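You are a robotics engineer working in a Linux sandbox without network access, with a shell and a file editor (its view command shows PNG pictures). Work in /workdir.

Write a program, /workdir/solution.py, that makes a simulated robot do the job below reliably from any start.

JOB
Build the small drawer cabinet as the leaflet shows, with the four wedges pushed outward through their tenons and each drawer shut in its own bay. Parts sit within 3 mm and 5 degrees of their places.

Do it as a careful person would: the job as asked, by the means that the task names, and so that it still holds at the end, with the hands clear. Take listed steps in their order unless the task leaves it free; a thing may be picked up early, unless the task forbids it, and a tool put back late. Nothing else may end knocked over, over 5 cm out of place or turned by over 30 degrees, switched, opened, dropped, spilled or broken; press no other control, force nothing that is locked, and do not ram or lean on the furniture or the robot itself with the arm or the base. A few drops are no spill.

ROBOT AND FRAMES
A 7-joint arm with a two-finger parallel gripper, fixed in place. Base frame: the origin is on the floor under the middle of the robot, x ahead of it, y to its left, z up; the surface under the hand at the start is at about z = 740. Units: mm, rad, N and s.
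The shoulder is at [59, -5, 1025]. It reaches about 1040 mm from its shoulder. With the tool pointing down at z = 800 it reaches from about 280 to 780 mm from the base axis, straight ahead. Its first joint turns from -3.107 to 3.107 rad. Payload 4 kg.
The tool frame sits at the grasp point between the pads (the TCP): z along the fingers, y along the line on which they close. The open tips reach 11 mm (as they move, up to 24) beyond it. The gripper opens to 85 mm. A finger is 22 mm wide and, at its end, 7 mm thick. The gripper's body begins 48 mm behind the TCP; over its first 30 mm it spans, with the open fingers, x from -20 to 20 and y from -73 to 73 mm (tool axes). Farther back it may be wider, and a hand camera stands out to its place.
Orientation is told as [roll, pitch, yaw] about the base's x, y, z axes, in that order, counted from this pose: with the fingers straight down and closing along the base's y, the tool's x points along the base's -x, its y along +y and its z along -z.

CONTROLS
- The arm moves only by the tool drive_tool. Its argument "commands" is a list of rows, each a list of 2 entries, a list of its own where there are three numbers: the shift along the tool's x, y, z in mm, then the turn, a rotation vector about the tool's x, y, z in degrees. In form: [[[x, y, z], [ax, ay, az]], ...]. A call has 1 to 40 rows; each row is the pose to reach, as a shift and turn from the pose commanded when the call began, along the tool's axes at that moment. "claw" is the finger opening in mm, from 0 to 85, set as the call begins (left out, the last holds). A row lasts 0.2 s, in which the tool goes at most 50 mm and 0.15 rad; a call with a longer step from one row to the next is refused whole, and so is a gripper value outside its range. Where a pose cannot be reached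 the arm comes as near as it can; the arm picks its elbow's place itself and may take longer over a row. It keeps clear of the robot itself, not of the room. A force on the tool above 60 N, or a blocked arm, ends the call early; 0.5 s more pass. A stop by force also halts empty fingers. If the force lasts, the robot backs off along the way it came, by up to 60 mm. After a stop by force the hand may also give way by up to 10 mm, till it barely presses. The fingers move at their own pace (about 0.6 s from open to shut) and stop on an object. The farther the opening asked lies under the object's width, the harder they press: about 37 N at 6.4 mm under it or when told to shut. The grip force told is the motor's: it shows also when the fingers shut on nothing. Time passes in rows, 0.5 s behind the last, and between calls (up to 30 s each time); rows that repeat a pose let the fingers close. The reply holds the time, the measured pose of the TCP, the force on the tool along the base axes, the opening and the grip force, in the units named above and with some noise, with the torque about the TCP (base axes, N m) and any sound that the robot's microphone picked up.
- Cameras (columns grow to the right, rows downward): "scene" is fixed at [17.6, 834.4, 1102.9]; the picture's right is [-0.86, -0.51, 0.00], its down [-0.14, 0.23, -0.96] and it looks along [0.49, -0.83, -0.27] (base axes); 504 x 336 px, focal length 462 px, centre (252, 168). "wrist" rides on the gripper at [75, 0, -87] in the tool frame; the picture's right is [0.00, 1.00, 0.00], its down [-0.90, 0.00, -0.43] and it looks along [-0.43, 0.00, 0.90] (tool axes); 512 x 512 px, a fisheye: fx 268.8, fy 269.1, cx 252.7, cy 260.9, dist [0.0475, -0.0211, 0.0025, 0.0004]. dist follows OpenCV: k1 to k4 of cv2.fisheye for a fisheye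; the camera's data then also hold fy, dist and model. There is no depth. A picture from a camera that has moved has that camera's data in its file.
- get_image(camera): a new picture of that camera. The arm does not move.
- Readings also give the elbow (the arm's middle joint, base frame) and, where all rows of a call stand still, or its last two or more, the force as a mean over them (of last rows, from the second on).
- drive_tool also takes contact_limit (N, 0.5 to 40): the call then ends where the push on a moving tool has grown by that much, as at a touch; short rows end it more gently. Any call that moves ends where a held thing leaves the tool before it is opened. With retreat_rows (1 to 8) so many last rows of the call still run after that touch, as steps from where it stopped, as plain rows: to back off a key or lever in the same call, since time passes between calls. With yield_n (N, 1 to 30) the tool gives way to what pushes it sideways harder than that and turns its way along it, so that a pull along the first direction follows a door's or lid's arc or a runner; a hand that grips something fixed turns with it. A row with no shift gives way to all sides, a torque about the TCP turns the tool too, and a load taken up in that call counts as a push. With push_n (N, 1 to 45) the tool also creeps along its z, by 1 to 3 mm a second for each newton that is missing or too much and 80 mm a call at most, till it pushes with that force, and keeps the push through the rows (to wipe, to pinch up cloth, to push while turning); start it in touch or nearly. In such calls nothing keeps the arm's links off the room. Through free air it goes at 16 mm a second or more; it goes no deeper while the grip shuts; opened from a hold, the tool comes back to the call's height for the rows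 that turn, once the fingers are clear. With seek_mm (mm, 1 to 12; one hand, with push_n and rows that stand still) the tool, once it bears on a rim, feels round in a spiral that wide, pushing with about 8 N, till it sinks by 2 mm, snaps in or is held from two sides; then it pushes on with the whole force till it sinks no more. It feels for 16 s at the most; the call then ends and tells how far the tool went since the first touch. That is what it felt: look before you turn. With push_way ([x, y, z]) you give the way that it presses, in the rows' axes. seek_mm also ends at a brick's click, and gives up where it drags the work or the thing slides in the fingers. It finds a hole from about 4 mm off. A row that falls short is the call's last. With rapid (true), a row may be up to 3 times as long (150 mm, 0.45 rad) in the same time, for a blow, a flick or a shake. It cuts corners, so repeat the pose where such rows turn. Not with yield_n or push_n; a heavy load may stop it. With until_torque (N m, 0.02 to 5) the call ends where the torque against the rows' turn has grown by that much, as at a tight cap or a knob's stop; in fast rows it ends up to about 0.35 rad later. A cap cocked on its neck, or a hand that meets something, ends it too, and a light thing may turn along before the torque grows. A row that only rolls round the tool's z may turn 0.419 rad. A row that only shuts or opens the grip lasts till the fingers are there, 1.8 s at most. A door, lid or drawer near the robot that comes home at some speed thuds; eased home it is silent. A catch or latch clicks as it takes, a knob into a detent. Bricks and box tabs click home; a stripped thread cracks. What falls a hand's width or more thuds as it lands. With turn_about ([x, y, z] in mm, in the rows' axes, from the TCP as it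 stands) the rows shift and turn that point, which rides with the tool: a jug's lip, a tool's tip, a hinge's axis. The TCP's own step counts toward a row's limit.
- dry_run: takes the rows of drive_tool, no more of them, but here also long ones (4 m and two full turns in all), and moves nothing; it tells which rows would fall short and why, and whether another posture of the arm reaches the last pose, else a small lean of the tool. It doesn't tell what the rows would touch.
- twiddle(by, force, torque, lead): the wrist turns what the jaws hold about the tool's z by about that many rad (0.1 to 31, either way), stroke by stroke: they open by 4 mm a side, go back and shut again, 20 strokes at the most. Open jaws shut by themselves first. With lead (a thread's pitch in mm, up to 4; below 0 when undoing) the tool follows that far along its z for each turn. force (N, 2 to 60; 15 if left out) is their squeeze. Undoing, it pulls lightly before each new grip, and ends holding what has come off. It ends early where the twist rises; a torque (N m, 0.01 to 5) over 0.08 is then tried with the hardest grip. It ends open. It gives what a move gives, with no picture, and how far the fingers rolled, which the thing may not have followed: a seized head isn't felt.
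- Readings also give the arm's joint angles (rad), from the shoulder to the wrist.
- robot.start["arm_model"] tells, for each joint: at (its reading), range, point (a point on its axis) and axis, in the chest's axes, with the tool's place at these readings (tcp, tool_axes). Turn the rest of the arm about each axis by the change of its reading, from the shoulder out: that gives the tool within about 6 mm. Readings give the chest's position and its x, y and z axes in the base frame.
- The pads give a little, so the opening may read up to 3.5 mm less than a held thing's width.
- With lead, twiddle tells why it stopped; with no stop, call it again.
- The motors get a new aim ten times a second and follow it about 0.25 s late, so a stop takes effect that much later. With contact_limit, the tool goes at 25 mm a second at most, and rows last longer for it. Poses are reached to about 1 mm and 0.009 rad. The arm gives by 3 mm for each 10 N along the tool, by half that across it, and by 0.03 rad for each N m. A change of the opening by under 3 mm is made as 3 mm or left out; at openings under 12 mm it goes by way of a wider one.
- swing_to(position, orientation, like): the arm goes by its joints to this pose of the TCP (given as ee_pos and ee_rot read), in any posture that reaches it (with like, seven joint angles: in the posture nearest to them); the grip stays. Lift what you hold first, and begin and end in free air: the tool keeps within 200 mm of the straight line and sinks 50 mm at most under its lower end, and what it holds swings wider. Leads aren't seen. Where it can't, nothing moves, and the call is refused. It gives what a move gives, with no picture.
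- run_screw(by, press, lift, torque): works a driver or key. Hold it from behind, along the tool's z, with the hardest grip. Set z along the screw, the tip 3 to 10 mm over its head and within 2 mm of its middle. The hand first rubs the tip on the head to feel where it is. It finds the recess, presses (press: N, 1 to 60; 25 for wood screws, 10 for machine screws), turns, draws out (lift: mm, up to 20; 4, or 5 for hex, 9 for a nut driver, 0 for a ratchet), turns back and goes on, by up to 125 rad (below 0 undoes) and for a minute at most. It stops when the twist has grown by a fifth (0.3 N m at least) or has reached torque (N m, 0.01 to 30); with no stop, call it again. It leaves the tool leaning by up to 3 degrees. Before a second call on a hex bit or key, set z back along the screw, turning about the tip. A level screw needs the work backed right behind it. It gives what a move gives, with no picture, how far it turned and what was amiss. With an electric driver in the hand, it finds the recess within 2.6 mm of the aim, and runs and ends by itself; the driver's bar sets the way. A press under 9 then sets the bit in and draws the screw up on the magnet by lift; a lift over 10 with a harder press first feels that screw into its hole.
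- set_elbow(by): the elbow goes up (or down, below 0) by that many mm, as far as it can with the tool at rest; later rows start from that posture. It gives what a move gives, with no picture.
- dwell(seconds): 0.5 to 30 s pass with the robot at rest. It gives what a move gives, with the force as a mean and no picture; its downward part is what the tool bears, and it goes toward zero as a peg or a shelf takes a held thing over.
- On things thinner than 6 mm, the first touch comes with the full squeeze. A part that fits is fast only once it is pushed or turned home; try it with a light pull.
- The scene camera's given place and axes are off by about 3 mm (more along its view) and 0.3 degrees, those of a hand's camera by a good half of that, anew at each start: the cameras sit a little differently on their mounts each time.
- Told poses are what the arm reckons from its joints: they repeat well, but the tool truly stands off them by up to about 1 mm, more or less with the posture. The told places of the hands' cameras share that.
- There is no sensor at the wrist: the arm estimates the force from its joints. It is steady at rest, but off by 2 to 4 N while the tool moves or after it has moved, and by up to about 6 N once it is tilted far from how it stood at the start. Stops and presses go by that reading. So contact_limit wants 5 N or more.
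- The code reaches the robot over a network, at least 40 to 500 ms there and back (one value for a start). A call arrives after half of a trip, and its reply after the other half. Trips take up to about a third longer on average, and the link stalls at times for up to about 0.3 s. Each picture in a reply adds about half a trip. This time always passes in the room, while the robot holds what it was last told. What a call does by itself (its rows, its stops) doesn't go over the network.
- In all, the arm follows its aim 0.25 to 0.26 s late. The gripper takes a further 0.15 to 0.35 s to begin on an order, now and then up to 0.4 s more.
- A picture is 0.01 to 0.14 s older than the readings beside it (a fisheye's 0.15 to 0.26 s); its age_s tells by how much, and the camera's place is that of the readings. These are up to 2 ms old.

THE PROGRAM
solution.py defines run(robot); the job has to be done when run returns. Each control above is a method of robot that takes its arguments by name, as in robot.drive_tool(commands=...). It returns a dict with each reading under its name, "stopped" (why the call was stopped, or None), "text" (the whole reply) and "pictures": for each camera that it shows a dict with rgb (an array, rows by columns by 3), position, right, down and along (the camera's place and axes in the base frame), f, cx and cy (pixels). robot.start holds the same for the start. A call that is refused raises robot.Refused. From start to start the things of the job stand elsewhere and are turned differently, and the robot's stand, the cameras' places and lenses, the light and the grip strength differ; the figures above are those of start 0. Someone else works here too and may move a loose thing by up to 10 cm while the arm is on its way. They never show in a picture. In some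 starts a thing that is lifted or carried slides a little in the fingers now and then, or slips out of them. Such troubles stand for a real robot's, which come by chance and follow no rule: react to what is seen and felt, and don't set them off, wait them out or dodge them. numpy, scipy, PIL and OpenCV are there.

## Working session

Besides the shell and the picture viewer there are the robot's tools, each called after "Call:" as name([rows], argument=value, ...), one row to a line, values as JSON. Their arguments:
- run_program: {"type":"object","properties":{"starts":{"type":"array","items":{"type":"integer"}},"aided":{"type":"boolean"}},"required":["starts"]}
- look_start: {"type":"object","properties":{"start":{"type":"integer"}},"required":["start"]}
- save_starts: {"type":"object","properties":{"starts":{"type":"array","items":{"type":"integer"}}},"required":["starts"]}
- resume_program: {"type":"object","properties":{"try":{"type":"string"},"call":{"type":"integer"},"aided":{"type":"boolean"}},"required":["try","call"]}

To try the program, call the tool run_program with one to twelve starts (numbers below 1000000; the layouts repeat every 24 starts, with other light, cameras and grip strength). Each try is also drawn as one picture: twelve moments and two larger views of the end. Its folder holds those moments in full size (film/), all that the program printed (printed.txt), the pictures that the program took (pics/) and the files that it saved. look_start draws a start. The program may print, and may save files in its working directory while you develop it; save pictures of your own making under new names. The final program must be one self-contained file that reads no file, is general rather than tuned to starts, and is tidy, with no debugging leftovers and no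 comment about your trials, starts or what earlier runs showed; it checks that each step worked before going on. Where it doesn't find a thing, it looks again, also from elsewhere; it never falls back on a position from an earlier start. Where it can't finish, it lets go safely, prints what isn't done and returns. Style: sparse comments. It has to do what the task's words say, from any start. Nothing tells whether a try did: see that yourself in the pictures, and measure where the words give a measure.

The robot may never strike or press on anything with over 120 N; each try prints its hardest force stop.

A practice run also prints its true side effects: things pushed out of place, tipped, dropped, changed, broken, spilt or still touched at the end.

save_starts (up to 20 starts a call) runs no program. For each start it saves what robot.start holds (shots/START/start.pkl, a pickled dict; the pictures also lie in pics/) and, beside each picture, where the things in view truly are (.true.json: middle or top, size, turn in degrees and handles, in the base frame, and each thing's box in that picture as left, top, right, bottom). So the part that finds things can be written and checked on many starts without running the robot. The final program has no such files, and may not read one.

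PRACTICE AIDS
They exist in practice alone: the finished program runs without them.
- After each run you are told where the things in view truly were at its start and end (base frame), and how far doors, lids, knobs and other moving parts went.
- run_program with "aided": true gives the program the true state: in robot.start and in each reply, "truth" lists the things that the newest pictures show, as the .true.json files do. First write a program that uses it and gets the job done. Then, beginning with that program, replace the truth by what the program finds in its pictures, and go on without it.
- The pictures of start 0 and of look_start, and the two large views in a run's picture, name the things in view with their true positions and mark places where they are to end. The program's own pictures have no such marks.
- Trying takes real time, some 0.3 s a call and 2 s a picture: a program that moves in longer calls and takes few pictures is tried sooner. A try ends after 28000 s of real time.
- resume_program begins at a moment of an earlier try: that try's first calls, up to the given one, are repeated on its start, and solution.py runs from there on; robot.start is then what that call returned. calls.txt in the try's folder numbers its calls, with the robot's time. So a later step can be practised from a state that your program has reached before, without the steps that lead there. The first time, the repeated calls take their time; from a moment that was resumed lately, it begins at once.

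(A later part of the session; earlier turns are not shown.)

```bash
cd /workdir && cat src/c_find.py src/d_arm.py
```

```text
# ---------------------------------------------------------------- finding things

def table_hue(views):
    """The commonest colour where the table should be."""
    points = grid(span(-900, 900, 15), span(-900, 900, 15), [TABLE])
    points = points[np.abs(np.hypot(points[:, 0], points[:, 1]) - 680) < 220]
    hues = []
    for view in views:
        uv = view.project(points[np.linalg.norm(points - view.eye, axis=1) < 650])
        hues += list(view.sample(view.hues, uv)[view.sample(view.open, uv, False) > 0])
    hues = np.array(hues)
    tried = hues[::len(hues) // 150]
    alike = np.exp(-0.5 * (((tried[:, None] - hues) / (0.15, 0.03, 0.03)) ** 2).sum(-1))
    weight = alike[alike.sum(1).argmax()]
    return weight @ hues / weight.sum()


def likeness(colour, hues):
    """From -1 to 1, for hues taken against the table's: brightness, red over green, green over blue."""
    light, red, yellow = np.moveaxis(hues, -1, 0)
    tests = {'pale': [(yellow - 0.075) / 0.03, (light + yellow - 0.15) / 0.2, (0.21 - red) / 0.04],
             'brown': [(red - 0.14) / 0.04, (0.45 - red) / 0.08, (0.45 - yellow) / 0.1],
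             'dark': [(red - 0.09) / 0.05, (0.5 - red) / 0.08, (0.25 - yellow) / 0.05, (0.3 - light) / 0.1],
             'blue': [(-red - 0.04) / 0.05, (-yellow - 0.15) / 0.08],
             'red': [(red - 0.37) / 0.06, (0.35 - yellow) / 0.1],
             'yellow': [(yellow - 0.38) / 0.08],
             'brass': [(yellow - 0.25) / 0.15],
             'green': [(0.02 - red) / 0.08, (yellow - 0.1) / 0.05],
             'table': [(0.06 - np.abs(red)) / 0.02, (0.2 - np.abs(yellow)) / 0.02, (0.35 - light - yellow) / 0.1]}
    return np.clip(np.min(tests[colour], 0), -1, 1)


# colour, the outline's height, length and width, and the turns in which that outline looks the same
OUTLINES = {'kit': ('brown', 24, 280, 104, (0, 180)), 'plinth': ('pale', 24, 250, 110, (0, 180)),
            'top': ('pale', 12, 250, 110, (0,)), 'shelf': ('pale', 9, 207, 76, (0, 180)),
            'wedge': ('dark', 9, 12, 48, (0, 180)), 'divider': ('brown', 25, 20, 72, (0,)),
            **{name: (name.split()[0], 25, 62, 82, (0, 90, 180, 270)) for name in DRAWERS}}

# what shows a part's front: its colour, where it lies and which way it looks
MARKS = {'plinth': ('green', grid(span(-110, 110, 20), [-55], [11]), -Y),
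         'shelf': ('brown', grid(span(-80, 80, 20), [-36], [23]), Z),
         **dict.fromkeys(DRAWERS, ('brass', grid((-2, 2), (-51, -48), [23.5]), Z))}


class Finder:
    """Looks for things by their colours and outlines, and proves them by their edges."""

    def __init__(self, views):
        self.table, self.depth_doubt = table_hue(views), 6.0

    def colour_at(self, views, colour, points, known):
        """The likeness at the points, mostly from the nearest view; 0 where none shows them."""
        total, weights = np.zeros(len(points)), np.full(len(points), 1e-4)
        for view in views:
            distance = np.linalg.norm(points - view.eye, axis=1)
            near = np.flatnonzero(distance < 760)
            if len(near):
                uv = view.project(points[near])
                weight = (400 / distance[near]) ** 6 * view.sample(view.beside(known), uv, False)
                total[near] += weight * likeness(colour, view.sample(view.hues, uv) - self.table)
                weights[near] += weight
        return total / weights

    def outlines(self, views, kind, area, known, count):
        colour, height, length, width, _ = OUTLINES[kind]
        T, (x0, x1, y0, y1) = area
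        cell = float(np.clip(min(length, width) / 20, 2, 5))
        xs, ys = np.arange(x0, x1, cell), np.arange(y0, y1, cell)
        image = self.colour_at(views, colour, apply(T, grid(xs, ys, [height])), known)
        image = np.maximum(image, 0).reshape(len(xs), len(ys)).astype(np.float32)
        reach = int(np.hypot(length, width) / 2 / cell) + 5
        offsets = grid(*[np.arange(-reach, reach + 1) * cell] * 2, [0])
        yaws, scores = np.arange(0, 180, 10 if length < 100 else 5), []
        for yaw in yaws:
            outside = (np.abs(apply(frame(yaw=-yaw), offsets)[:, :2]) - (length / 2, width / 2)).max(1)
            inner, ring = outside < -1, (outside > 2) & (outside < 10)
            kernel = (inner / inner.sum() - ring / ring.sum()).reshape(2 * reach + 1, -1)
            scores.append(cv2.filter2D(image, -1, kernel.astype(np.float32), borderType=cv2.BORDER_CONSTANT))
        best, turn, found = np.max(scores, 0), np.argmax(scores, 0), []
        for _ in range(count):
            i, j = np.unravel_index(best.argmax(), best.shape)
            if best[i, j] > 0.25:
                found.append((best[i, j], T @ frame((xs[i], ys[j], 0), yaws[turn[i, j]])))
            cv2.circle(best, (int(j), int(i)), int(0.75 * min(max(length, width), 100) / cell), -1, -1)
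        return found

    def marked(self, views, kind, T, known):
        """From -1 to 1: how well the mark on the part's front agrees with this pose."""
        if kind not in MARKS:
            return 0.0
        colour, points, normal = MARKS[kind]
        points, solids, votes = apply(T, points), Boxes([(T, b) for b in SHAPES[kind].boxes] + known), []
        for view in views:
            seen = points[view.sees(points, solids) & (unit(view.eye - points) @ T[:3, :3] @ normal > 0.18)]
            if len(seen):
                votes += list(likeness(colour, view.sample(view.hues, view.project(seen)) - self.table))
        return np.sum(votes) / (len(votes) + 2)

    def prove(self, views, kind, T, known, reach=12.0):
        """The best fit near a pose, in any of the turns that its outline leaves open."""
        shape, solids = SHAPES[kind], Boxes(known)
        corners = apply(T, grid(*np.linspace(shape.lo, shape.hi, 4).T[:2], [OUTLINES[kind][1]]))
        worth = [view.sees(corners, solids).mean() ** 2 / np.linalg.norm(view.eye - T[:3, 3]) for view in views]
        best = [views[k] for k in np.argsort(worth)[::-1][:3] if worth[k] >= 0.45 * max(worth)]
        limits = spread(reach, reach, self.depth_doubt, 0, 0, 14 if OUTLINES[kind][2] < 100 else 5)
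        fits = [Fit(best, shape, T @ frame(yaw=turn), limits, known) for turn in OUTLINES[kind][4]]
        merits = [fit.score + 0.15 * self.marked(views, kind, fit.T, known) for fit in fits]
        fit = fits[np.argmax(merits)]
        fit.lead = np.diff(sorted(merits + [0]))[-1]
        return fit

    def find(self, views, kind, area, known, tries=3):
        """The proven fits in an area, the likeliest first."""
        fits = [(worth, self.prove(views, kind, T, known)) for worth, T in self.outlines(views, kind, area, known, tries)]
        note('find', kind, [(round(float(w), 2), round(float(f.score), 2), f.count) for w, f in fits])  # dbg
        least = {'kit': (0, 0.33), 'plinth': (0.5, 0.5), 'top': (0.5, 0.55)}.get(kind, (0.6, 0.42))
        fits = [(worth + fit.score, fit) for worth, fit in fits if worth > least[0] and fit.score > least[1]]
        return [fit for _, fit in sorted(fits, key=lambda pair: -pair[0])]

    def leaflet(self, views, room, known):
        """Boxes for the board that leans at the back, slice by slice from where the bare table ends."""
        xs, ys, boxes = span(320, 840, 40), span(110, 450, 5), []
        bare = self.colour_at(views, 'table', apply(room, grid(xs, ys, [0])), known).reshape(len(xs), -1)
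        for x, row in zip(xs, bare):
            covered = (np.convolve(row < -0.3, np.ones(14), 'valid') > 9) & (row[:-13] < -0.3)
            if covered.any() or np.mean(row > 0.3) < 0.5:
                y = ys[covered.argmax()] if covered.any() else max(160, ys[row > 0.3].max(initial=0))
                boxes.append((room @ frame((x, y, 0), rot=spin(-X * np.pi / 6)), (-35, 35, 0, 170, 0, 310)))
        return boxes


# ---------------------------------------------------------------- the arm

class Trouble(Exception):
    """A step didn't work out."""


class Failure(Exception):
    """The job can't go on."""


def tool_pose(x, y, z, heading, tilt):
    """The fingers close along a level line, and lean by tilt towards the heading of the camera's side."""
    c, s, ct, st = np.cos(heading), np.sin(heading), np.cos(tilt), np.sin(tilt)
    return np.array([[c * ct, s, c * st, x], [s * ct, -c, s * st, y], [st, 0, -ct, z], [0, 0, 0, 1]])


def tool_state(T):
    heading = np.arctan2(T[0, 1], -T[1, 1])
    return np.r_[T[:3, 3], heading, np.arctan2(T[0, 2] * np.cos(heading) + T[1, 2] * np.sin(heading), -T[2, 2])]


def line(A, B, step=35.0):
    """Poses from just after A up to B."""
    turn = Rotation.from_matrix(A[:3, :3].T @ B[:3, :3]).as_rotvec()
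    count = int(max(1, np.ceil(apart(A, B)[0] / step), np.ceil(np.linalg.norm(turn) / 0.13)))
    return [frame(A[:3, 3] + t * (B - A)[:3, 3], rot=A[:3, :3] @ spin(turn * t))
            for t in np.arange(1, count + 1) / count]


class Chain:
    """The joints. They follow a path as the arm does, by the least joint motion."""

    def __init__(self, start):
        model = start['arm_model']
        chest = frame(start['chest position'], rot=np.array(start['chest axes']).T)
        self.at, self.range = np.array(model['at']), np.array(model['range'])
        self.points, self.axes = apply(chest, model['point']), unit(np.array(model['axis']) @ chest[:3, :3].T)
        self.tool = chest @ frame(model['tcp'], rot=Rotation.from_matrix(np.array(model['tool_axes']).T).as_matrix())
        self.shoulder = np.r_[self.points[0, :2], self.points[1, 2]]
        self.hand = np.linalg.norm(self.points[5] - self.tool[:3, 3])
        self.range += np.outer([0.05, 0.05, 0.05, 0.03, 0.08, 0.04, 0], (1, -1))
        self.range[3, 0] = 0.22

    def forward(self, q):
        R, t, points, axes = np.eye(3), np.zeros(3), [], []
        for point, axis, turn in zip(self.points, self.axes, spin(self.axes * (q - self.at)[:, None])):
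            points.append(R @ point + t)
            axes.append(R @ axis)
            R = R @ turn
            t = points[-1] - R @ point
        return frame(t, rot=R) @ self.tool, np.array(points), np.array(axes)

    def follow(self, q, T):
        """The joints and their places at a nearby pose, or None where one comes to its end."""
        before = q
        for _ in range(6):
            now, points, axes = self.forward(q)
            error = np.r_[(T - now)[:3, 3] / 1000, Rotation.from_matrix(T[:3, :3] @ now[:3, :3].T).as_rotvec()]
            if np.abs(error).max() < 0.002:
                fine = (q >= self.range[:, 0]).all() and (q <= self.range[:, 1]).all()
                return (q, points) if fine and np.abs(q - before).max() < 0.7 else None
            J = np.hstack([np.cross(axes, now[:3, 3] - points) / 1000, axes]).T
            step = J.T @ np.linalg.solve(J @ J.T + 1e-6 * np.eye(6), error)
            if not self.range[6, 0] < q[6] + step[6] < self.range[6, 1]:
                J[:, 6] = 0
                step = J.T @ np.linalg.solve(J @ J.T + 1e-6 * np.eye(6), error)
            q = q + step
        return None

    def slack(self, T):
        """By how many mm the wrist lies within the arm's reach."""
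        wrist = T[:3, 3] - self.hand * T[:3, 2] - self.shoulder
        d = np.linalg.norm(wrist)
        if not 250 < d < 728:
            return min(d - 250, 728 - d)
        bend = np.arccos((d * d + FOREARM ** 2 - UPPER_ARM ** 2) / (2 * d * FOREARM))
        forearm = np.cos(bend) * wrist / d - np.sin(bend) * unit(Z - wrist * wrist[2] / d ** 2)
        return min(d - 250, 728 - d, 200 * (1.97 - np.arccos(np.clip(forearm @ T[:3, 2], -1, 1))))

    def polar(self, point):
        x, y = point[:2] - self.shoulder[:2]
        return np.hypot(x, y), np.arctan2(y, x)

    def place(self, radius, azimuth):
        return self.shoulder[:2] + radius * np.array([np.cos(azimuth), np.sin(azimuth)])


class Planner:
    """Finds a way for a body (balls in the tool's frame) among solids."""

    def __init__(self, chain, solids, body, step):
        self.chain, self.solids, self.body, self.step = chain, solids, body, step
        self.random = np.random.default_rng(0)

    def clearance(self, T, enough=30.0):
        return self.solids.clearance(np.c_[apply(T, self.body[:, :3]), self.body[:, 3]], enough)

    def posture(self, q, poses):
        """The joints after the poses, or None where the arm can't follow or its links come too near."""
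        for T in poses:
            found = self.chain.follow(q, T)
            if found is None:
                return None
            q, points = found
            links = np.vstack([np.linspace(points[2], points[3], 3), np.linspace(points[3], points[5], 6)[1:]])
            if self.solids.clearance(np.c_[links, np.full(len(links), 58.0)]) < 5:
                return None
        return q

    def sketch(self, a, b):
        """A random way between two states in radius, azimuth, height, heading and tilt."""
        pick, chance = self.random.uniform, lambda p: self.random.random() < p
        b = b.copy()
        if chance(0.35):
            b[3] -= 2 * np.pi * np.sign(b[3] - a[3] + 1e-9)
        height = pick(min(a[2], b[2]), max(1150, a[2], b[2]))
        rise, sink, out, back = a.copy(), b.copy(), a.copy(), b.copy()
        for lifted, via in ((rise, out), (sink, back)):
            via[2] = max(via[2], height) if chance(0.8) else height
            lifted[2] += (via[2] - lifted[2]) * self.random.choice([0, 1, pick()])
            if chance(0.5):
                via[0] = pick(340, 640)
            if chance(0.3):
                via[4] *= pick(-0.2, 0.6)
        if chance(0.5):
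            out[3], back[3] = a[3] + np.sort(pick(0, 1, 2)) * (b[3] - a[3])
        if chance(0.2):
            out[1] += pick(-0.3, 0.3)
            back[1] += pick(-0.3, 0.3)
        return np.array([a, rise, out, back, sink, b])

    def lengths(self, way):
        d = np.diff(way, axis=0)
        shift = np.sqrt(d[:, 0] ** 2 + (d[:, 1] * np.maximum(way[1:, 0], way[:-1, 0])) ** 2 + d[:, 2] ** 2)
        return np.ceil(np.maximum(shift / self.step, np.hypot(d[:, 3], d[:, 4]) / 0.13) - 1e-6).astype(int)

    def route(self, q, A, B, then=(), easy=False):
        """Poses from A to B, from where the arm can go on through the poses then."""
        a, b = (np.r_[self.chain.polar(s), s[2:]] for s in (tool_state(A), tool_state(B)))
        b[3] = a[3] + wrap(b[3] - a[3])
        ways = [np.array([a, b])] + [self.sketch(a, b) for _ in range(500)]
        ways.sort(key=lambda way: self.lengths(way).sum())
        ends = [(T[:3, 3], T[:3, :3], self.clearance(T) - 1) for T in (A, B)]
        after = [T for P, Q in zip([B, *then], then) for T in line(P, Q)]
        for margin, wrist in ((22, 1.5), (10, 2.2), (5, 3.0))[:1 if easy else 3]:
            followed = {}
            for way in ways:
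                turn = round(way[-1, 3], 2)
                if followed.get(turn, 0) >= 14:
                    continue
                states = [s for p, r, n in zip(way, way[1:], self.lengths(way)) for s in np.linspace(p, r, n + 1)[1:]]
                poses = [tool_pose(*self.chain.place(*s[:2]), *s[2:]) for s in states[:-1]]
                if self.blocked(poses, ends, margin):
                    continue
                poses = [T for P, Q in zip([A] + poses, poses + [B]) for T in line(P, Q, 48)]
                followed[turn] = followed.get(turn, 0) + 1
                last = self.posture(q, poses + after)
                if last is not None and abs(last[4]) < max(wrist, abs(q[4])):
                    return poses
        return None

    def blocked(self, poses, ends, margin):
        for k in self.random.permutation(len(poses)):
            T = poses[k]
            need = min(margin, *(gap + 0.12 * np.linalg.norm(T[:3, 3] - p) + 5 * np.abs(T[:3, :3] - R).max()
                                 for p, R, gap in ends))
            if self.chain.slack(T) < 0 or self.clearance(T, margin) < need:
                return True
        return False


class Arm:
    """The robot's controls, and the pose that it was last told to take (aim)."""

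    def __init__(self, robot):
        self.robot, self.chain, self.mount = robot, Chain(robot.start), np.eye(4)
        self.read(robot.start)
        self.aim = self.tool
        hand_eye = inv(self.tool) @ camera_pose(robot.start['pictures']['wrist'])
        self.hand_eye = HAND_EYE if np.less(apart(hand_eye, HAND_EYE), (2.5, 0.6)).all() else hand_eye

    def read(self, reply):
        self.tool = frame(reply['ee_pos'], rot=Rotation.from_euler('xyz', reply['ee_rot']).as_matrix() @ READ_ZERO)
        self.gap, self.q = reply['finger_gap'], np.array(reply['joint angles'])
        self.force, self.reply = np.array(reply['force']), reply

    def drive(self, poses, **options):
        """Goes through the poses and tells whether it got to the last."""
        for first in range(0, len(poses), 40):
            start = self.aim
            rows = [inv(start) @ T for T in poses[first:first + 40]]
            commands = [[T[:3, 3].tolist(), Rotation.from_matrix(T[:3, :3]).as_rotvec(degrees=True).tolist()]
                        for T in rows]
            self.read(self.robot.drive_tool(commands=commands, **options))
            last = start @ rows[-1]
            self.aim = frame(last[:3, 3], rot=Rotation.from_matrix(last[:3, :3]).as_matrix())
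            shift, turn = apart(self.aim, self.tool)
            if self.reply['stopped'] or shift > 7 or turn > 4:
                note('stop', self.reply['stopped'], 'off %.1f %.1f' % (shift, turn), self.force, self.q)  # dbg
                self.aim = self.halt([start] + poses[first:first + 40])
                return False
        return True

    def halt(self, poses):
        """The aim after a stop: on the poses' line, as far along as the tool got."""
        way = [T for A, B in zip(poses, poses[1:]) for T in line(A, B, 0.3 if apart(A, self.tool)[0] < 12 else 50)]
        nearest = min(way, key=lambda T: np.linalg.norm((T - self.tool)[:3, 3]))
        return nearest if np.less(apart(nearest, self.tool), (2.5, 1.5)).all() else self.tool

    def settle(self):
        """In free air: draws the remembered aim towards the measured pose."""
        step = inv(self.aim) @ self.tool
        self.aim = nudged(self.aim, 0.25 * np.r_[step[:3, 3], Rotation.from_matrix(step[:3, :3]).as_rotvec()])

    def glide(self, poses, **options):
        """Like drive, but it sets off and comes to rest gently."""
        def between(A, B, share):
            turn = Rotation.from_matrix(A[:3, :3].T @ B[:3, :3]).as_rotvec()
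            return frame(A[:3, 3] + share * (B - A)[:3, 3], rot=A[:3, :3] @ spin(turn * share))
        poses = [between(self.aim, poses[0], 0.35)] + poses
        return self.drive(poses[:-1] + [between(*poses[-2:], 0.7)] + poses[-1:] * 2, **options)

    def move(self, T, step=30.0, **options):
        return self.glide(line(self.aim, T, step), **options)

    def claw(self, opening):
        self.drive([self.aim], claw=float(opening))

    def swing(self, T):
        """Goes to a high pose with the elbow up."""
        azimuth = self.chain.polar(T[:3, 3])[1]
        like = [azimuth, 0.35, 0, 1.4, 0, 1.4, wrap(tool_state(T)[3] - azimuth)]
        angles = Rotation.from_matrix(T[:3, :3] @ READ_ZERO).as_euler('xyz')
        self.read(self.robot.swing_to(position=T[:3, 3].tolist(), orientation=angles.tolist(),
                                      like=list(map(float, like))))
        self.aim = T if apart(T, self.tool)[0] < 4 else self.tool

    def look(self):
        view = View(self.robot.get_image(camera='wrist')['pictures']['wrist'], self.hand_eye, self.gap, self.mount)
        self.tool = view.tool
        return view
```

```bash
cd /workdir && cat src/e_plan.py
```

```text
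# ---------------------------------------------------------------- grips and seats

# the tool's pose in the part's frame, and the offset from which the open fingers come
Grip = namedtuple('Grip', 'T away width opening cost')


def grip_options(kind, base, headings, width, openings, options):
    """Each option: offset towards the camera's side, height of the fingertips, tilt in degrees and cost."""
    grips = []
    for heading, (offset, low, tilt, cost), (k, opening) in itertools.product(headings, options, enumerate(openings)):
        h, t, reach = np.radians(heading), np.radians(tilt), tip_reach(width)
        ahead = np.array([np.cos(h), np.sin(h), 0])
        at = (*base, low + reach * np.cos(t) + 11 * abs(np.sin(t))) + ahead * (offset - (reach - 8) * np.sin(t))
        away = Z * max(40.0, SHAPES[kind].hi[2] - low + 14)
        if kind == 'back' and tilt < 0:
            away = ahead * (130 - offset) + 8 * Z
        grips.append(Grip(tool_pose(*at, h, t), away, width, opening, cost + 0.6 * k))
    return grips


def tilted(offset, low, tilts, cost=0.0):
    return [(offset, low, tilt, cost + abs(tilt) / 25) for tilt in tilts]


LENGTHWISE, CROSSWISE = (0, 180), (90, -90)
CARRY_ONLY = 10.0


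def side_grips(inward):
    return [grip for heading, cost in ((inward, 0), (inward + 180, 1.5))
            for grip in grip_options('left side', (0, 0), [heading], 66, (80,), tilted(0, 155, (0, 12, -10), cost))]


DRAWER_GRIPS = [grip for base, headings, width, openings, options in (
    ((0, -26), (-90,), 58, (74, 68), [(0, 9, -24, 0), (0, 9, -32, 0.6), (-2, 9, -18, 0.6)]),
    ((0, -26), (90,), 58, (74, 68), [(0, 9, 48, 1.5), (0, 9, 58, 2)]),
    ((0, 0), CROSSWISE, 58, (74, 68), tilted(0, 14, (0, 20, 40, 55), 2)),
    ((-27, 0), CROSSWISE, 4, (18,), tilted(0, 20, (0, 25, 50), 4)),
    ((27, 0), CROSSWISE, 4, (18,), tilted(0, 20, (0, 25, 50), 4)),
    ((0, -36), LENGTHWISE, 6, (18,), tilted(0, 27, (0, 25, 50), 4)))
    for grip in grip_options(DRAWERS[0], base, headings, width, openings, options)]
GRIPS = {
    'plinth': grip_options('plinth', (0, -2.5), CROSSWISE, 59.2, (62.2,), [(0, 18.3, 0, 0)]),
    'left side': side_grips(0), 'right side': side_grips(180),
    'back': grip_options('back', (0, 0), LENGTHWISE, 6, (22,),
                         [(45, 94, 0, 0.6), (25, 95, -15, 0), (18, 96, -24, 0.5), (12, 96, -30, 1)]),
    'divider': grip_options('divider', (0, 0), CROSSWISE, 9, (22,),
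                            [(0, 19, 0, 0), (0, 19, -15, 0.7), (-16, 18, 33, 1), (-20, 18, 27, 1.3),
                             (-16, 18, 45, 2), (-8, 22, 18, 1), (-8, 23, 33, 1.6), (20, 19, 0, 0.8), (-20, 19, 0, 1),
                             (14, 19, -15, 1)]),
    'shelf': grip_options('shelf', (0, -36), LENGTHWISE, 6, (20,), tilted(-12, 10.5, (0,)) + tilted(0, 10.5, (15, 30, 45))),
    'top': (grip_options('top', (0, 0), LENGTHWISE, 12, (28,), tilted(0, 16, (0, 15, 30, 45)))
            + grip_options('top', (0, 0), CROSSWISE, 66, (80,), tilted(0, 15, (0, 20, 35, 45, 55, 62), 1))),
    'wedge': (grip_options('wedge', (0, -16), [90], 10, (24, 18), tilted(0, 2, (0, 12, -12, 25, 40, 52)))
              + grip_options('wedge', (0, -16), [-90], 10, (24, 18), tilted(0, 2, (0, 12, 25, 40, 52), CARRY_ONLY))),
    **dict.fromkeys(DRAWERS, DRAWER_GRIPS)}
GRIPS = {kind: sorted(grips, key=lambda grip: grip.cost) for kind, grips in GRIPS.items()}


def pusher(gap, y, z, tilt, cost):
    """A way to push a drawer, with the fingertips' leading corner at y, z in the drawer's frame."""
    T = tool_pose(0, 0, 0, -np.pi / 2, np.radians(tilt))
    return Grip(shifted(T, (0, y, z) - apply(T, (-11, 0, tip_reach(gap)))), -62 * Y, gap, gap, cost)


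PUSHERS = [pusher(26, -39, 18, -36, 0), pusher(26, -39, 16, -30, 0.3), pusher(26, -39, 20, -45, 0.6),
           *[pusher(0, -55, 14, tilt, 1.5) for tilt in (-16, -22, -30)]]

# a part's pose in the plinth's frame, the turns that leave it the same, and offsets on its way in:
# where it waits, where it is lined up, and where it is let go
Seat = namedtuple('Seat', 'index name kind T turns wait ready free way')


def seats():
    def seat(name, kind, x, y, z, wait, ready, turns=(0,), yaw=0, free=(0, 0, 0)):
        way = unit(np.subtract(free, ready)).round()
        return Seat(0, name, kind, frame((x, y, 24 + z), yaw), turns, *np.array([wait, ready, free, way], float))

    steps = [seat(kind, kind, x, 0, 0, (0, 0, 34), (0, 0, 19)) for kind, x in (('right side', 105), ('left side', -105))]
    steps.append(seat('back', 'back', 0, 37, 0, (0, 12, 164), (0, -0.7, 159), LENGTHWISE))
    steps += [seat('bottom divider', 'divider', x, -2.5, -7, (0, -10, 22), (0, -0.3, 11), LENGTHWISE) for x in (34.5, -34.5)]
    for level, z in (('lower', 42), ('upper', 97)):
        steps.append(seat(level + ' shelf', 'shelf', 0, -6, z, (0, -98, 0), (0, -83, 0)))
        steps.append(seat(level + ' divider', 'divider', 0, -2.5, z + 5, (0, -10, 30), (0, 0, 22), LENGTHWISE))
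    steps.append(seat('top', 'top', 0, 0, 151.2, (0, -105, 56), (0, 0, 43), LENGTHWISE))
    steps += [seat('wedge', 'wedge', 101 * k, y, 163.2, (-35 * k, 0, 34), (-34 * k, 0, 0), yaw=-90 * k)
              for y in (20, -20) for k in (1, -1)]
    steps += [seat(kind, kind, x, -5, 0, (0, -93, 8), (0, -84, 1), free=(0, -38, 0))
              for kind, x in zip(DRAWERS, (-69, 0, 69))]
    return [step._replace(index=k) for k, step in enumerate(steps)]


def entry_poses(seat):
    """From where a part is lined up to where it is guided. The back goes in one corner after the other."""
    if seat.kind == 'back':
        steps = (-2, -0.7, 159, 2), (-2, -0.7, 151, 2), (1.8, -0.5, 151, 2), (1.8, -0.5, 143.5, 2), (0, -0.2, 138, 0)
        return [seat.T @ frame(step[:3], rot=spin(Y * np.radians(step[3]))) for step in steps]
    depths = (0, 18) if (seat.free - seat.ready) @ seat.way > 25 else (0,)
    return [shifted(seat.T, seat.ready + depth * seat.way) for depth in depths]


SEATS = seats()
STAGES = [joined([(SHAPES['plinth'], frame())] + [(SHAPES[seat.kind], seat.T) for seat in SEATS[:k]])
          for k in range(len(SEATS) + 1)]


class Thing:
    def __init__(self, kind, T, shape=None, racked=False):
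        self.kind, self.shape, self.T = kind, shape or SHAPES[kind], T
        self.racked = racked

    def boxes(self):
        return [(self.T, box) for box in self.shape.boxes]

    @property
    def centre(self):
        return apply(self.T, self.shape.middle)


def moved_balls(T, balls):
    return np.c_[apply(T, balls[:, :3]), balls[:, 3]]


def release_opening(grip):
    return min(grip.opening, grip.width + 8)


def seat_pose(site, seat, turn, offset):
    return site @ shifted(seat.T @ frame(yaw=turn), offset)


class Layout:
    """What is known to stand where, and what the arm can do there. A price tells how awkward that is."""

    def __init__(self, chain):
        self.chain, self.things, self.cabinet, self.room = chain, [], None, None
        self.walls, self.furniture = [(frame((0, 0, TABLE)), (-2000, 2000, -2000, 2000, -100, 270))], []

    def furnish(self, room):
        """The rack is fixed to the table, so it tells where the table's edges, the walls and the stores are."""
        self.room = room
        self.walls = [(room, box) for box in ((-2000, 2000, -2000, 2000, -100, 0), (860, 1000, -2000, 2000, 0, 1500),
                                              (-2000, 2000, 470, 600, 0, 1500))]
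        self.furniture = [(room, (-700, -280, -150, 130, 0, 45)), (room, (-700, -420, 170, 470, 0, 270))]
        self.furniture += [(room @ T, box) for kind, T in STANDS for box in SHAPES[kind].boxes]

    def cover(self, *without):
        return self.furniture + [box for thing in self.things if thing not in without for box in thing.boxes()]

    def solids(self, *without, extra=()):
        return Boxes(self.walls + self.cover(*without) + list(extra))

    def on_table(self, shape, T):
        corners = apply(inv(self.room) @ T, grid(*np.c_[shape.lo, shape.hi]))
        return (corners[:, :2] > (-270, -222)).all() and (corners[:, :2] < (840, 400)).all()

    def price(self, solids, poses, gap, least):
        slack = min(self.chain.slack(T) for T in poses)
        if slack < 3:
            return np.inf
        clearance = solids.clearance(np.vstack([moved_balls(T, gripper_balls(gap)) for T in poses]), least + 3)
        return max(0, 30 - slack) / 15 + (least + 3 - clearance) / 3 if clearance >= least else np.inf

    def pick_price(self, T, grip, solids, least=1.0):
        poses = [T @ shifted(grip.T, offset) for offset in (25 * Z, *np.linspace(grip.away, 0 * Z, 4))]
        return self.price(solids, poses, grip.opening, least)

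    def seat_price(self, site, seat, turn, grip, solids):
        poses = [seat_pose(site, seat, turn, offset) @ grip.T
                 for offset in (seat.wait, *np.linspace(seat.ready, seat.free, 4))]
        price = self.price(solids, poses, grip.width, 0.8)
        return price + self.price(solids, poses[-1:], release_opening(grip), 0.3) / 2 if price < np.inf else price

    def pushers(self, site, seat, solids):
        """The ways to shut a drawer, the cheapest first."""
        prices = [grip.cost + self.price(solids, [site @ seat.T @ shifted(grip.T, offset)
                                                  for offset in np.linspace(grip.away, -3 * Y, 4)], grip.width, 0.8)
                  for grip in PUSHERS]
        return [PUSHERS[k] for k in np.argsort(prices) if prices[k] < np.inf]

    def plans(self, T, site, seat, solids, count=3):
        """The cheapest ways to take a part from a pose (None: from anywhere) straight to its seat."""
        plans = []
        if seat.kind in DRAWERS and not self.pushers(site, seat, solids):
            return plans
        for grip in GRIPS[seat.kind]:
            if grip.cost >= (plans[count - 1][0] if len(plans) >= count else np.inf) or grip.cost >= CARRY_ONLY:
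                break
            price = grip.cost + (0 if T is None else self.pick_price(T, grip, solids))
            for turn in seat.turns if price < np.inf else ():
                total = price + self.seat_price(site, seat, turn, grip, solids)
                if total < np.inf:
                    plans = sorted(plans + [(total, grip, turn)], key=lambda plan: plan[0])
        return plans

    def cheapest(self, T, site, seat, solids):
        return min((plan[0] for plan in self.plans(T, site, seat, solids, 1)), default=np.inf)

    def queue(self, kind, site):
        """The things of a kind in the order of use: those that the growing cabinet would hem in come first."""
        return sorted((t for t in self.things if t.kind == kind), key=lambda t: np.linalg.norm(t.centre - site[:3, 3]))

    def way_in(self, site, seat):
        """The balls of a part on its way to the seat."""
        return np.vstack([moved_balls(seat_pose(site, seat, 0, offset), SHAPES[seat.kind].balls())
                          for offset in (seat.wait, seat.ready)])

    def site_price(self, site):
        """How awkward the whole job is with the plinth here, if the loose parts were out of the way."""
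        racked, total = [t for t in self.things if t.racked], 0.0
        for seat in SEATS[-3:] + SEATS[:-3]:
            stage, options = Thing('plinth', site, STAGES[seat.index]), []
            for part in [t for t in self.queue(seat.kind, site) if t in racked] or [None]:
                others = [box for t in racked if t is not part and seat.kind not in DRAWERS for box in t.boxes()]
                if Boxes(self.furniture + others).clearance(self.way_in(site, seat)) > 4:
                    solids = Boxes(self.walls + self.furniture + others + stage.boxes())
                    options += [(price, part) for price, _, _ in self.plans(part and part.T, site, seat, solids, 1)]
                if options:
                    break
            if not options:
                return np.inf
            total, racked = total + options[0][0], [t for t in racked if t is not options[0][1]]
        return total

    def crowd(self, balls, margin, *without):
        """The loose things that lie within a margin of the balls."""
        return [t for t in self.things
                if not t.racked and t not in without and Boxes(t.boxes()).clearance(balls) < margin]

    def site(self):
        """The best place to move the plinth to, its price and the grip for it."""
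        plinth, balls = self.cabinet, SHAPES['plinth'].balls()
        loose = [t for t in self.things if not t.racked]
        fixed, solids, here = Boxes(self.cover(*loose)), self.solids(*loose), inv(self.room) @ plinth.T
        small, large = (Boxes([box for t in loose if t is not plinth and (t.kind == 'wedge') == wedge
                               for box in t.boxes()]) for wedge in (True, False))
        grips = [grip for grip in GRIPS['plinth'] if self.pick_price(plinth.T, grip, self.solids(plinth)) < np.inf]
        sites, best = [], (np.inf, None, None)
        for x, y, yaw in grid(span(-100, 125, 25), span(-100, 80, 20), span(-50, 50, 10)):
            site = self.room @ frame(here[:3, 3] + (x, y, 0), yaw)
            body = moved_balls(site, balls)
            if self.on_table(SHAPES['plinth'], site) and fixed.clearance(body, 12) >= 12:
                crowded = 3 * (small.clearance(body, 9) < 9) + 7 * (large.clearance(body, 9) < 9)
                sites.append((np.hypot(x, y) / 40 + abs(yaw) / 20 + crowded, site))
        for effort, site in sorted(sites, key=lambda pair: pair[0]):
            if effort + 9 > best[0]:
                break
            carries = [(self.pick_price(site, grip, solids), grip) for grip in grips]
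            price, grip = min(carries, key=lambda pair: pair[0], default=(np.inf, None))
            if price < np.inf:
                best = min(best, (effort + self.site_price(site), site, grip), key=lambda option: option[0])
        return best

    def stand(self, thing, grip):
        """A free place for a held thing."""
        return self.spot(thing, [seat for seat in SEATS if seat.kind == thing.kind][-1], self.cabinet.T, grip=grip)[0]

    def spot(self, thing, seat, site, tries=400, grip=None):
        """A free place from where the thing can go to its seat, and a grip that takes it there."""
        stage = Thing('plinth', site, STAGES[seat.index])
        lane = [(site, (-135, 135, -165, 60, 0, 30))] if seat.kind in DRAWERS else [(site, (-135, 135, -65, 65, 0, 30))]
        now, later = self.solids(thing), self.solids(thing, self.cabinet, extra=stage.boxes())
        taken = Boxes(self.cover(thing) + lane)
        carries = [(grip.cost % CARRY_ONLY / 2 + self.pick_price(thing.T, grip, now), grip) for grip in GRIPS[thing.kind]]
        carries = [(0, grip)] if grip else [carry for carry in carries if carry[0] < np.inf]
        finals = [grip for _, grip, _ in self.plans(None, site, seat, Boxes(self.walls + stage.boxes()), 4)]
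        places = apply(self.room, grid(span(-240, 810, 25), span(-195, 330, 25), [0]))
        efforts = np.array([np.linalg.norm(p - thing.T[:3, 3]) / 200 + abs(self.chain.polar(p)[0] - 560) / 120
                            for p in places])
        roomy = taken.distance(places + 10 * Z).min(0) > (thing.shape.hi - thing.shape.lo)[:2].min() / 2 + 16
        balls, best = thing.shape.balls(), (np.inf, None, None)
        for effort, place in sorted(zip(efforts[roomy], places[roomy].tolist()))[:tries if carries else 0]:
            if effort > best[0] - 1:
                break
            for yaw in range(0, 360, 30):
                T = frame(place, yaw_of(self.room) + yaw)
                gap = taken.clearance(moved_balls(T, balls))
                if gap < 14 or not self.on_table(thing.shape, T):
                    continue
                final = min((grip.cost + self.pick_price(T, grip, later) for grip in finals), default=np.inf)
                for price, grip in carries:
                    price += effort + final + (30 - gap) / 12
                    if price < best[0]:
                        best = min(best, (price + self.pick_price(T, grip, now), T, grip), key=lambda spot: spot[0])
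        return best[1:]
```

```bash
cd /workdir && cat src/f_hand.py
```

```text
# ---------------------------------------------------------------- looking and handling

LOOSE = ('plinth', 'top', 'shelf', 'shelf', *DRAWERS, 'wedge', 'wedge', 'wedge', 'wedge')


class Worker:
    """Moves about, keeps the layout up to date, and takes and sets down things."""

    def __init__(self, robot):
        self.arm = Arm(robot)
        self.chain, self.layout = self.arm.chain, Layout(self.arm.chain)
        self.finder = self.held = self.grip = self.origin = self.gripped = self.hold = self.ends = None

    def planner(self, opening=None):
        gaps = {round(min(self.arm.gap, 85))} | ({round(opening)} if opening is not None else set())
        body = [gripper_balls(gap) for gap in gaps]
        if self.held:
            body.append(moved_balls(self.hold, self.held.shape.balls()))
        return Planner(self.chain, self.layout.solids(self.held), np.vstack(body), 32 if self.held else 45)

    def reach(self, T, then=(), opening=None, easy=False):
        """Goes to a pose if there is a way."""
        poses = self.planner(opening).route(self.arm.q, self.arm.aim, T, then, easy)
        if poses is None:
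            return False
        arrived = self.arm.glide(poses, **({} if opening is None else {'claw': float(opening)}))
        if self.arm.reply['stopped']:
            raise Trouble('the arm was stopped on its way')
        self.arm.settle()
        return arrived

    def go(self, T, then=(), opening=None):
        if self.reach(T, then, opening):
            return
        note('no route', pose(T), self.arm.q)  # dbg
        high = self.lookout(self.chain.polar(self.arm.aim[:3, 3])[1], 440, 1130, 0)
        if self.held:
            high = tool_pose(*high[:2, 3], 1180, *tool_state(self.arm.aim)[3:])
        if self.reach(high):
            self.arm.swing(high)
        if not self.reach(T, then, opening):
            raise Trouble('the arm finds no way')

    def lookout(self, azimuth, radius, height, tilt):
        return tool_pose(*self.chain.place(radius, azimuth), height, azimuth, np.radians(tilt))

    def scan(self, xs, radius, height, tilt):
        """Pictures from above, in the directions of these places along the table."""
        views = []
        for x in xs:
            azimuth = self.chain.polar(apply(self.layout.room, (x, 0, 0)))[1]
            if self.reach(self.lookout(azimuth, radius, height, tilt), opening=0):
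                views.append(self.arm.look())
        return views

    def watch(self, thing, distance, earlier=(), across=None, side=None):
        """A picture of a thing from near by, taken otherwise than the earlier ones."""
        planner, cover = self.planner(), Boxes(self.layout.cover(thing, self.held))
        lo, hi = thing.shape.lo, thing.shape.hi
        points = apply(thing.T, grid(*np.linspace(lo, hi, 4).T[:2], (lo[2] + 3, hi[2])))
        centre, azimuth, options = thing.centre, self.chain.polar(thing.centre)[1], []
        for turn, tilt, scale in itertools.product(range(-150, 181, 30), (-20, 0, 20, 40, 58), (1, 1.3, 1.7)):
            T = tool_pose(0, 0, 0, azimuth + np.radians(turn), np.radians(tilt))
            T = shifted(T, centre - apply(T, (75 - 0.11 * distance * scale, 0, distance * scale - 87)))
            if self.chain.slack(T) < 8 or planner.clearance(T, 20) < 20:
                continue
            eye = (T @ self.arm.hand_eye)[:3, 3]
            shift, angle = apart(self.arm.aim, T)
            price = shift / 500 + angle / 150 + abs(turn) / 300 + abs(tilt) / 70 + 2 * scale
            price += 6 * cover.hide(eye, points).mean()
            price += sum(2.5 * np.exp(-(apart(view.tool, T)[1] / 60) ** 2) for view in earlier)
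            if across is not None:
                price += 5 * max(0, 0.55 - abs(unit(eye - centre) @ across))
            if side is not None:
                price += 4 * np.arccos(unit(eye - centre) @ unit(side))
            options.append((price, T))
        for easy, (_, T) in itertools.product((True, False), sorted(options, key=lambda option: option[0])[:6]):
            if self.reach(T, easy=easy):
                return self.arm.look()
        raise Trouble(f'no view of the {thing.kind}')

    def find_rack(self):
        arm, views = self.arm, []
        arm.move(shifted(arm.aim, Z * max(0, 1090 - arm.aim[2, 3])), claw=0.0)
        arm.swing(self.lookout(np.radians(30), 400, 1120, 10))
        for azimuth in (30, 62, 5, 95, -25):
            self.go(self.lookout(np.radians(azimuth), 490, 1120, 12))
            views.append(arm.look())
            self.finder = Finder(views)
            found = views[1:] and self.finder.find(views, 'kit', (frame((0, 0, TABLE)), (-400, 1000, -800, 1000)), [], 8)
            if found:
                return views, frame((*found[0].T[:2, 3], TABLE), yaw_of(found[0].T))
        raise Trouble('the rack is nowhere to be seen')

    def collect(self, views, kinds):
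        """Adds the things of these kinds that the views show, and returns the kinds that are still missing."""
        layout, missing = self.layout, []
        for kind in dict.fromkeys(kinds):
            need = kinds.count(kind)
            fits = self.finder.find(views, kind, (layout.room, (-280, 860, -240, 400)), layout.cover(), need + 2)
            layout.things += [Thing(kind, fit.T) for fit in fits[:need]]
            missing += [kind] * (need - len(fits))
        return missing

    def hunt(self, kinds):
        """Looks for things all over the table, from one side after another."""
        views = []
        for xs, *stance in (((-120, 120, 330, 520), 660, 1050, 22), ((600, 350, 100, -150), 430, 1060, 5),
                            ((-200, 0, 220, 420, 640), 610, 1000, 45), ((680, 430, 200, -50), 590, 1010, 0)):
            if kinds:
                views = views[-5:] + self.scan(xs, *stance)
                kinds = self.collect(views, kinds)
        if kinds:
            raise Trouble('not found: ' + ', '.join(kinds))

    def survey(self):
        layout = self.layout
        views, room = self.find_rack()
        layout.furnish(room)
        layout.things = [Thing(kind, room @ T, racked=True) for kind, T in RACKED]
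        layout.walls.append((room, (320, 860, 150, 470, 0, 270)))
        views += self.scan((-100, 130, 360, 600), 590, 1090, 14)
        self.hunt(self.collect(views, ['plinth']))
        layout.cabinet = layout.things[-1]
        self.calibrate()
        room = Fit(views, SHAPES['kit'], room, spread(5, 5, 0, 0, 0, 1), layout.cabinet.boxes()).T
        layout.furnish(frame((*room[:2, 3], layout.cabinet.T[2, 3]), yaw_of(room)))
        layout.things = [Thing(kind, layout.room @ T, racked=True) for kind, T in RACKED] + [layout.cabinet]
        missing = self.collect(views, LOOSE[1:-4])
        layout.furniture += self.finder.leaflet(views, layout.room, layout.cover())
        self.hunt(missing + self.collect(views, LOOSE[-4:]))
        for thing in layout.things:  # dbg
            note(thing.kind, pose(inv(layout.room) @ thing.T), versus(thing))  # dbg

    def calibrate(self):
        """Finds the camera's true place on the hand, and the plinth's front, from views round the plinth."""
        plinth = self.layout.cabinet
        for _ in range(3):
            views, cover = [], self.layout.cover(plinth)
            for k in range(4):
                views.append(self.watch(plinth, 215, views, plinth.T[:3, 1] if k == 3 else None))
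            fits = self.finder.find(views[-1:], 'plinth', (plinth.T, (-260, 260, -260, 260)), cover, 2)
            if fits:
                plinth.T = max((fits[0].T, fits[0].T @ frame(yaw=180)),
                               key=lambda T: self.finder.marked(views, 'plinth', T, cover))
                T, score = calibrate(views, plinth.shape, frame((*plinth.T[:2, 3], TABLE), yaw_of(plinth.T)), 0.7, cover)
                height = score > 0.55 and self.feel(apply(T, (0, -2.5, 24)))
                if height:
                    note('calibrated first', round(score, 2), pose(self.arm.mount), pose(T), height - 24)  # dbg
                    plinth.T, _ = calibrate(views, plinth.shape, frame((*T[:2, 3], height - 24), yaw_of(T)), 0.02, cover)
                    note('calibrated', round(score, 2), pose(self.arm.mount), pose(plinth.T))  # dbg
                    self.finder.depth_doubt = 0.0
                    return
            self.arm.mount[:] = np.eye(4)
        raise Trouble('the camera could not be checked against the plinth')

    def feel(self, point):
        """Touches a level surface near a point with the shut fingers. Returns its height, if it is there."""
        arm = self.arm
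        touch = tool_pose(*point + Z * tip_reach(0), self.chain.polar(point)[1], 0)
        self.go(shifted(touch, 30 * Z), [touch], 0)
        arm.drive(line(arm.aim, shifted(touch, 7 * Z), 12))
        found = not arm.drive(line(arm.aim, shifted(touch, -9 * Z), 1.5), contact_limit=7.0)
        first = arm.tool[2, 3]  # dbg
        arm.drive([shifted(arm.aim, -0.8 * Z)] * 2)
        height = arm.tool[2, 3] - tip_reach(0)
        note('felt', first - tip_reach(0), height, arm.force)  # dbg
        arm.move(shifted(touch, 50 * Z))
        return found and height

    def follow(self, thing, views, reach=6.0):
        """Measures a thing that should be about where it was. Tells whether it is."""
        size = np.linalg.norm((thing.shape.hi - thing.shape.lo)[:2])
        limits = spread(reach, reach, 0, 0, 0, min(8.0, 110 * reach / size))
        if thing.racked:
            limits = spread(9 if thing.kind == 'back' else 2.5, 2.5, 0.3, 0.7, 0.7, 1.5)
        fit = Fit(views, thing.shape, thing.T, limits, self.layout.cover(thing), (0, 0, 0) if thing.racked else None)
        note('follow', thing.kind, round(fit.score, 2), fit.count, pose(inv(thing.T) @ fit.T), versus(thing, fit.T))  # dbg
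        if fit.score > (0.33 if thing.racked else 0.45) and fit.count > 20:
            thing.T = fit.T
            return True
        return False

    def refind(self, thing, view):
        """Looks round the place where a loose thing was."""
        area = frame((*thing.T[:2, 3], self.layout.room[2, 3])), (-220, 220, -220, 220)
        fits = self.finder.find([view], thing.kind, area, self.layout.cover(thing))
        if fits:
            note('moved', thing.kind, pose(inv(thing.T) @ fits[0].T))  # dbg
            thing.T = fits[0].T
        return bool(fits)

    def review(self, view, *without):
        """Follows the loose things that a picture shows well."""
        for thing in self.layout.things:
            if thing.racked or thing in without or thing.shape is not SHAPES[thing.kind]:
                continue
            points = apply(thing.T, grid(*np.linspace(thing.shape.lo, thing.shape.hi, 4).T[:2], [thing.shape.hi[2] / 2]))
            if (np.linalg.norm(thing.centre - view.eye) < 330
                    and view.sees(points, Boxes(self.layout.cover(thing))).mean() > 0.9):
                if not self.follow(thing, [view], 4.0):
                    self.refind(thing, view)

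    def inspect(self, thing):
        """Looks at a thing from near by until its place and its front are sure."""
        size, views = np.linalg.norm(thing.shape.hi - thing.shape.lo), []
        for lost in range(4):
            across = thing.T[:3, 0] if thing.kind == 'wedge' else None
            view = self.watch(thing, max(150, 0.8 * size), views, across)
            views.append(view)
            if not self.follow(thing, [view]):
                if thing.racked or not self.refind(thing, view):
                    wide = self.watch(thing, 330, views)
                    if thing.racked or not self.refind(thing, wide):
                        continue
                views = []
                continue
            self.review(view, thing)
            if thing.kind not in MARKS and thing.kind != 'wedge':
                return
            fit = self.finder.prove(views, thing.kind, thing.T, self.layout.cover(thing), 4.0)
            note('inspect', thing.kind, round(fit.score, 2), round(fit.lead, 2), versus(thing, fit.T))  # dbg
            if fit.score > 0.45 and fit.lead > 0.07:
                thing.T = fit.T
                return
        raise Trouble(f'the {thing.kind} is not where it was')

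    def take(self, thing, grip):
        arm, planned = self.arm, thing.T
        self.go(thing.T @ shifted(grip.T, grip.away), [thing.T @ grip.T], grip.opening)
        view = arm.look()
        if not self.follow(thing, [view], 4.0) or apart(planned, thing.T)[0] > 5:
            raise Trouble(f'the {thing.kind} has moved')
        self.review(view, thing)
        if self.layout.pick_price(thing.T, grip, self.layout.solids(thing), -0.5) == np.inf:
            raise Trouble(f'something is in the way of the {thing.kind}')
        above, G = thing.T @ shifted(grip.T, grip.away), thing.T @ grip.T
        if arm.drive([above] + line(above, G, 5) + [G], contact_limit=12.0):
            reached = arm.tool
            arm.claw(0)
            note('gripped', thing.kind, 'gap', arm.gap, 'off', pose(inv(G) @ reached), 'F', arm.force)  # dbg
            if abs(arm.gap - grip.width) < 3:
                self.held, self.grip, self.origin = thing, grip, thing.T
                self.hold = self.gripped = shifted(inv(grip.T), (inv(reached) @ G)[:3, 3] * (1, 0, 1))
                self.ends = self.see_ends(arm.look()) if thing.kind in ENDS else {}
                return self.lift()
        arm.claw(grip.opening)
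        arm.move(above)
        raise Trouble(f'the {thing.kind} could not be gripped')

    def lift(self):
        arm = self.arm
        height = next((h for h in (60, 40) if self.chain.slack(shifted(arm.aim, Z * h)) > 10), 25)
        arm.glide(line(arm.aim, shifted(arm.aim, Z * 20), 7) + line(shifted(arm.aim, Z * 20), shifted(arm.aim, Z * height), 15))
        self.check_grip()

    def gripping(self):
        return self.held is not None and abs(self.arm.gap - self.grip.width) < 3

    def check_grip(self):
        if not self.gripping():
            raise Trouble(f'the {self.held.kind} has slipped out')

    def see_ends(self, view):
        """For each end of the held board that shows: how much of an edge there is, by offset."""
        cover = self.layout.cover(self.held) + gripper_boxes(view.tool, view.gap)
        found = [Edges(view.of_hand(), end, view.tool @ self.gripped, cover, 16) for end in ENDS[self.held.kind]]
        return {k: gaussian_filter1d(e.peaks()[0].mean(0), 1.5) for k, e in enumerate(found) if e.count > 3}

    def has_slid(self, view):
        """Whether an end of the held board shows elsewhere than in the last picture."""
        before, self.ends = self.ends, self.see_ends(view)
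        slid = False
        for k in before.keys() & self.ends.keys():
            offsets = np.linspace(-16, 16, len(before[k]))
            alike = np.correlate(self.ends[k], before[k] * np.exp(-0.5 * (offsets / 6) ** 2), 'same')
            note('end', k, offsets[alike.argmax()], (alike[np.abs(offsets) <= 1].max() * 100).round(1), (alike.max() * 100).round(1), offsets[before[k].argmax()], before[k].max().round(2), offsets[self.ends[k].argmax()], self.ends[k].max().round(2))  # dbg
            slid |= alike[np.abs(offsets) <= 1].max() < 0.25 * alike.max()
        return slid

    def see_held(self, view, reach=9.0):
        """Measures how the held thing lies in the fingers, which leave it free only in the plane of the pads."""
        self.check_grip()
        thing, closing = self.held, np.abs(self.grip.T[:3, 1]).round()
        T, pivot = view.tool @ self.gripped, inv(self.gripped)[:3, 3]
        cover = self.layout.cover(thing) + gripper_boxes(view.tool, view.gap)

        def fitted(shifts, turn, coarse):
            limits = spread(*np.where(closing, 0.6, shifts), *np.where(closing, turn, 0.25))
            return Fit([view.of_hand()], thing.shape, T, limits, cover, pivot, coarse)

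        if thing.kind in ENDS or thing.kind == 'wedge':
            fit, wide = fitted((1.2, 1.2, 0), 0, False), fitted((0, reach, 0), 0, thing.kind == 'wedge')
        else:
            fit, wide = fitted(1.2, 0.8, False), fitted(reach, 9, True)
        note('held', thing.kind, round(fit.score, 2), round(wide.score, 2), fit.count, pose(inv(T) @ fit.T), pose(inv(T) @ wide.T), versus(thing, fit.T), 'nominal', versus(thing, T))  # dbg
        if thing.kind not in ENDS and wide.score > fit.score + 0.05:
            fit, self.gripped = wide, inv(view.tool) @ wide.T
        thing.T = fit.T if fit.score > 0.25 else T
        self.hold = inv(view.tool) @ thing.T

    def let_go(self, way):
        arm, thing = self.arm, self.held
        thing.T, self.held = arm.tool @ self.hold, None
        arm.claw(release_opening(self.grip))
        arm.glide(line(arm.aim, shifted(arm.aim, way * 0.3), 8) + line(shifted(arm.aim, way * 0.3), shifted(arm.aim, way), 20))

    def set_down(self, T):
        arm, thing = self.arm, self.held
        self.go(shifted(T, Z * 45) @ inv(self.hold), [T @ inv(self.hold)])
        view = arm.look()
        self.see_held(view)
        self.review(view, thing)
        low = T @ inv(self.hold)
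        arm.move(shifted(low, Z * 24), 15)
        arm.drive(line(arm.aim, shifted(low, -Z * 0.7), 4) + [shifted(low, -Z * 0.7)], contact_limit=12.0)
        self.let_go(T[:3, :3] @ self.grip.away)
        thing.T = T
```

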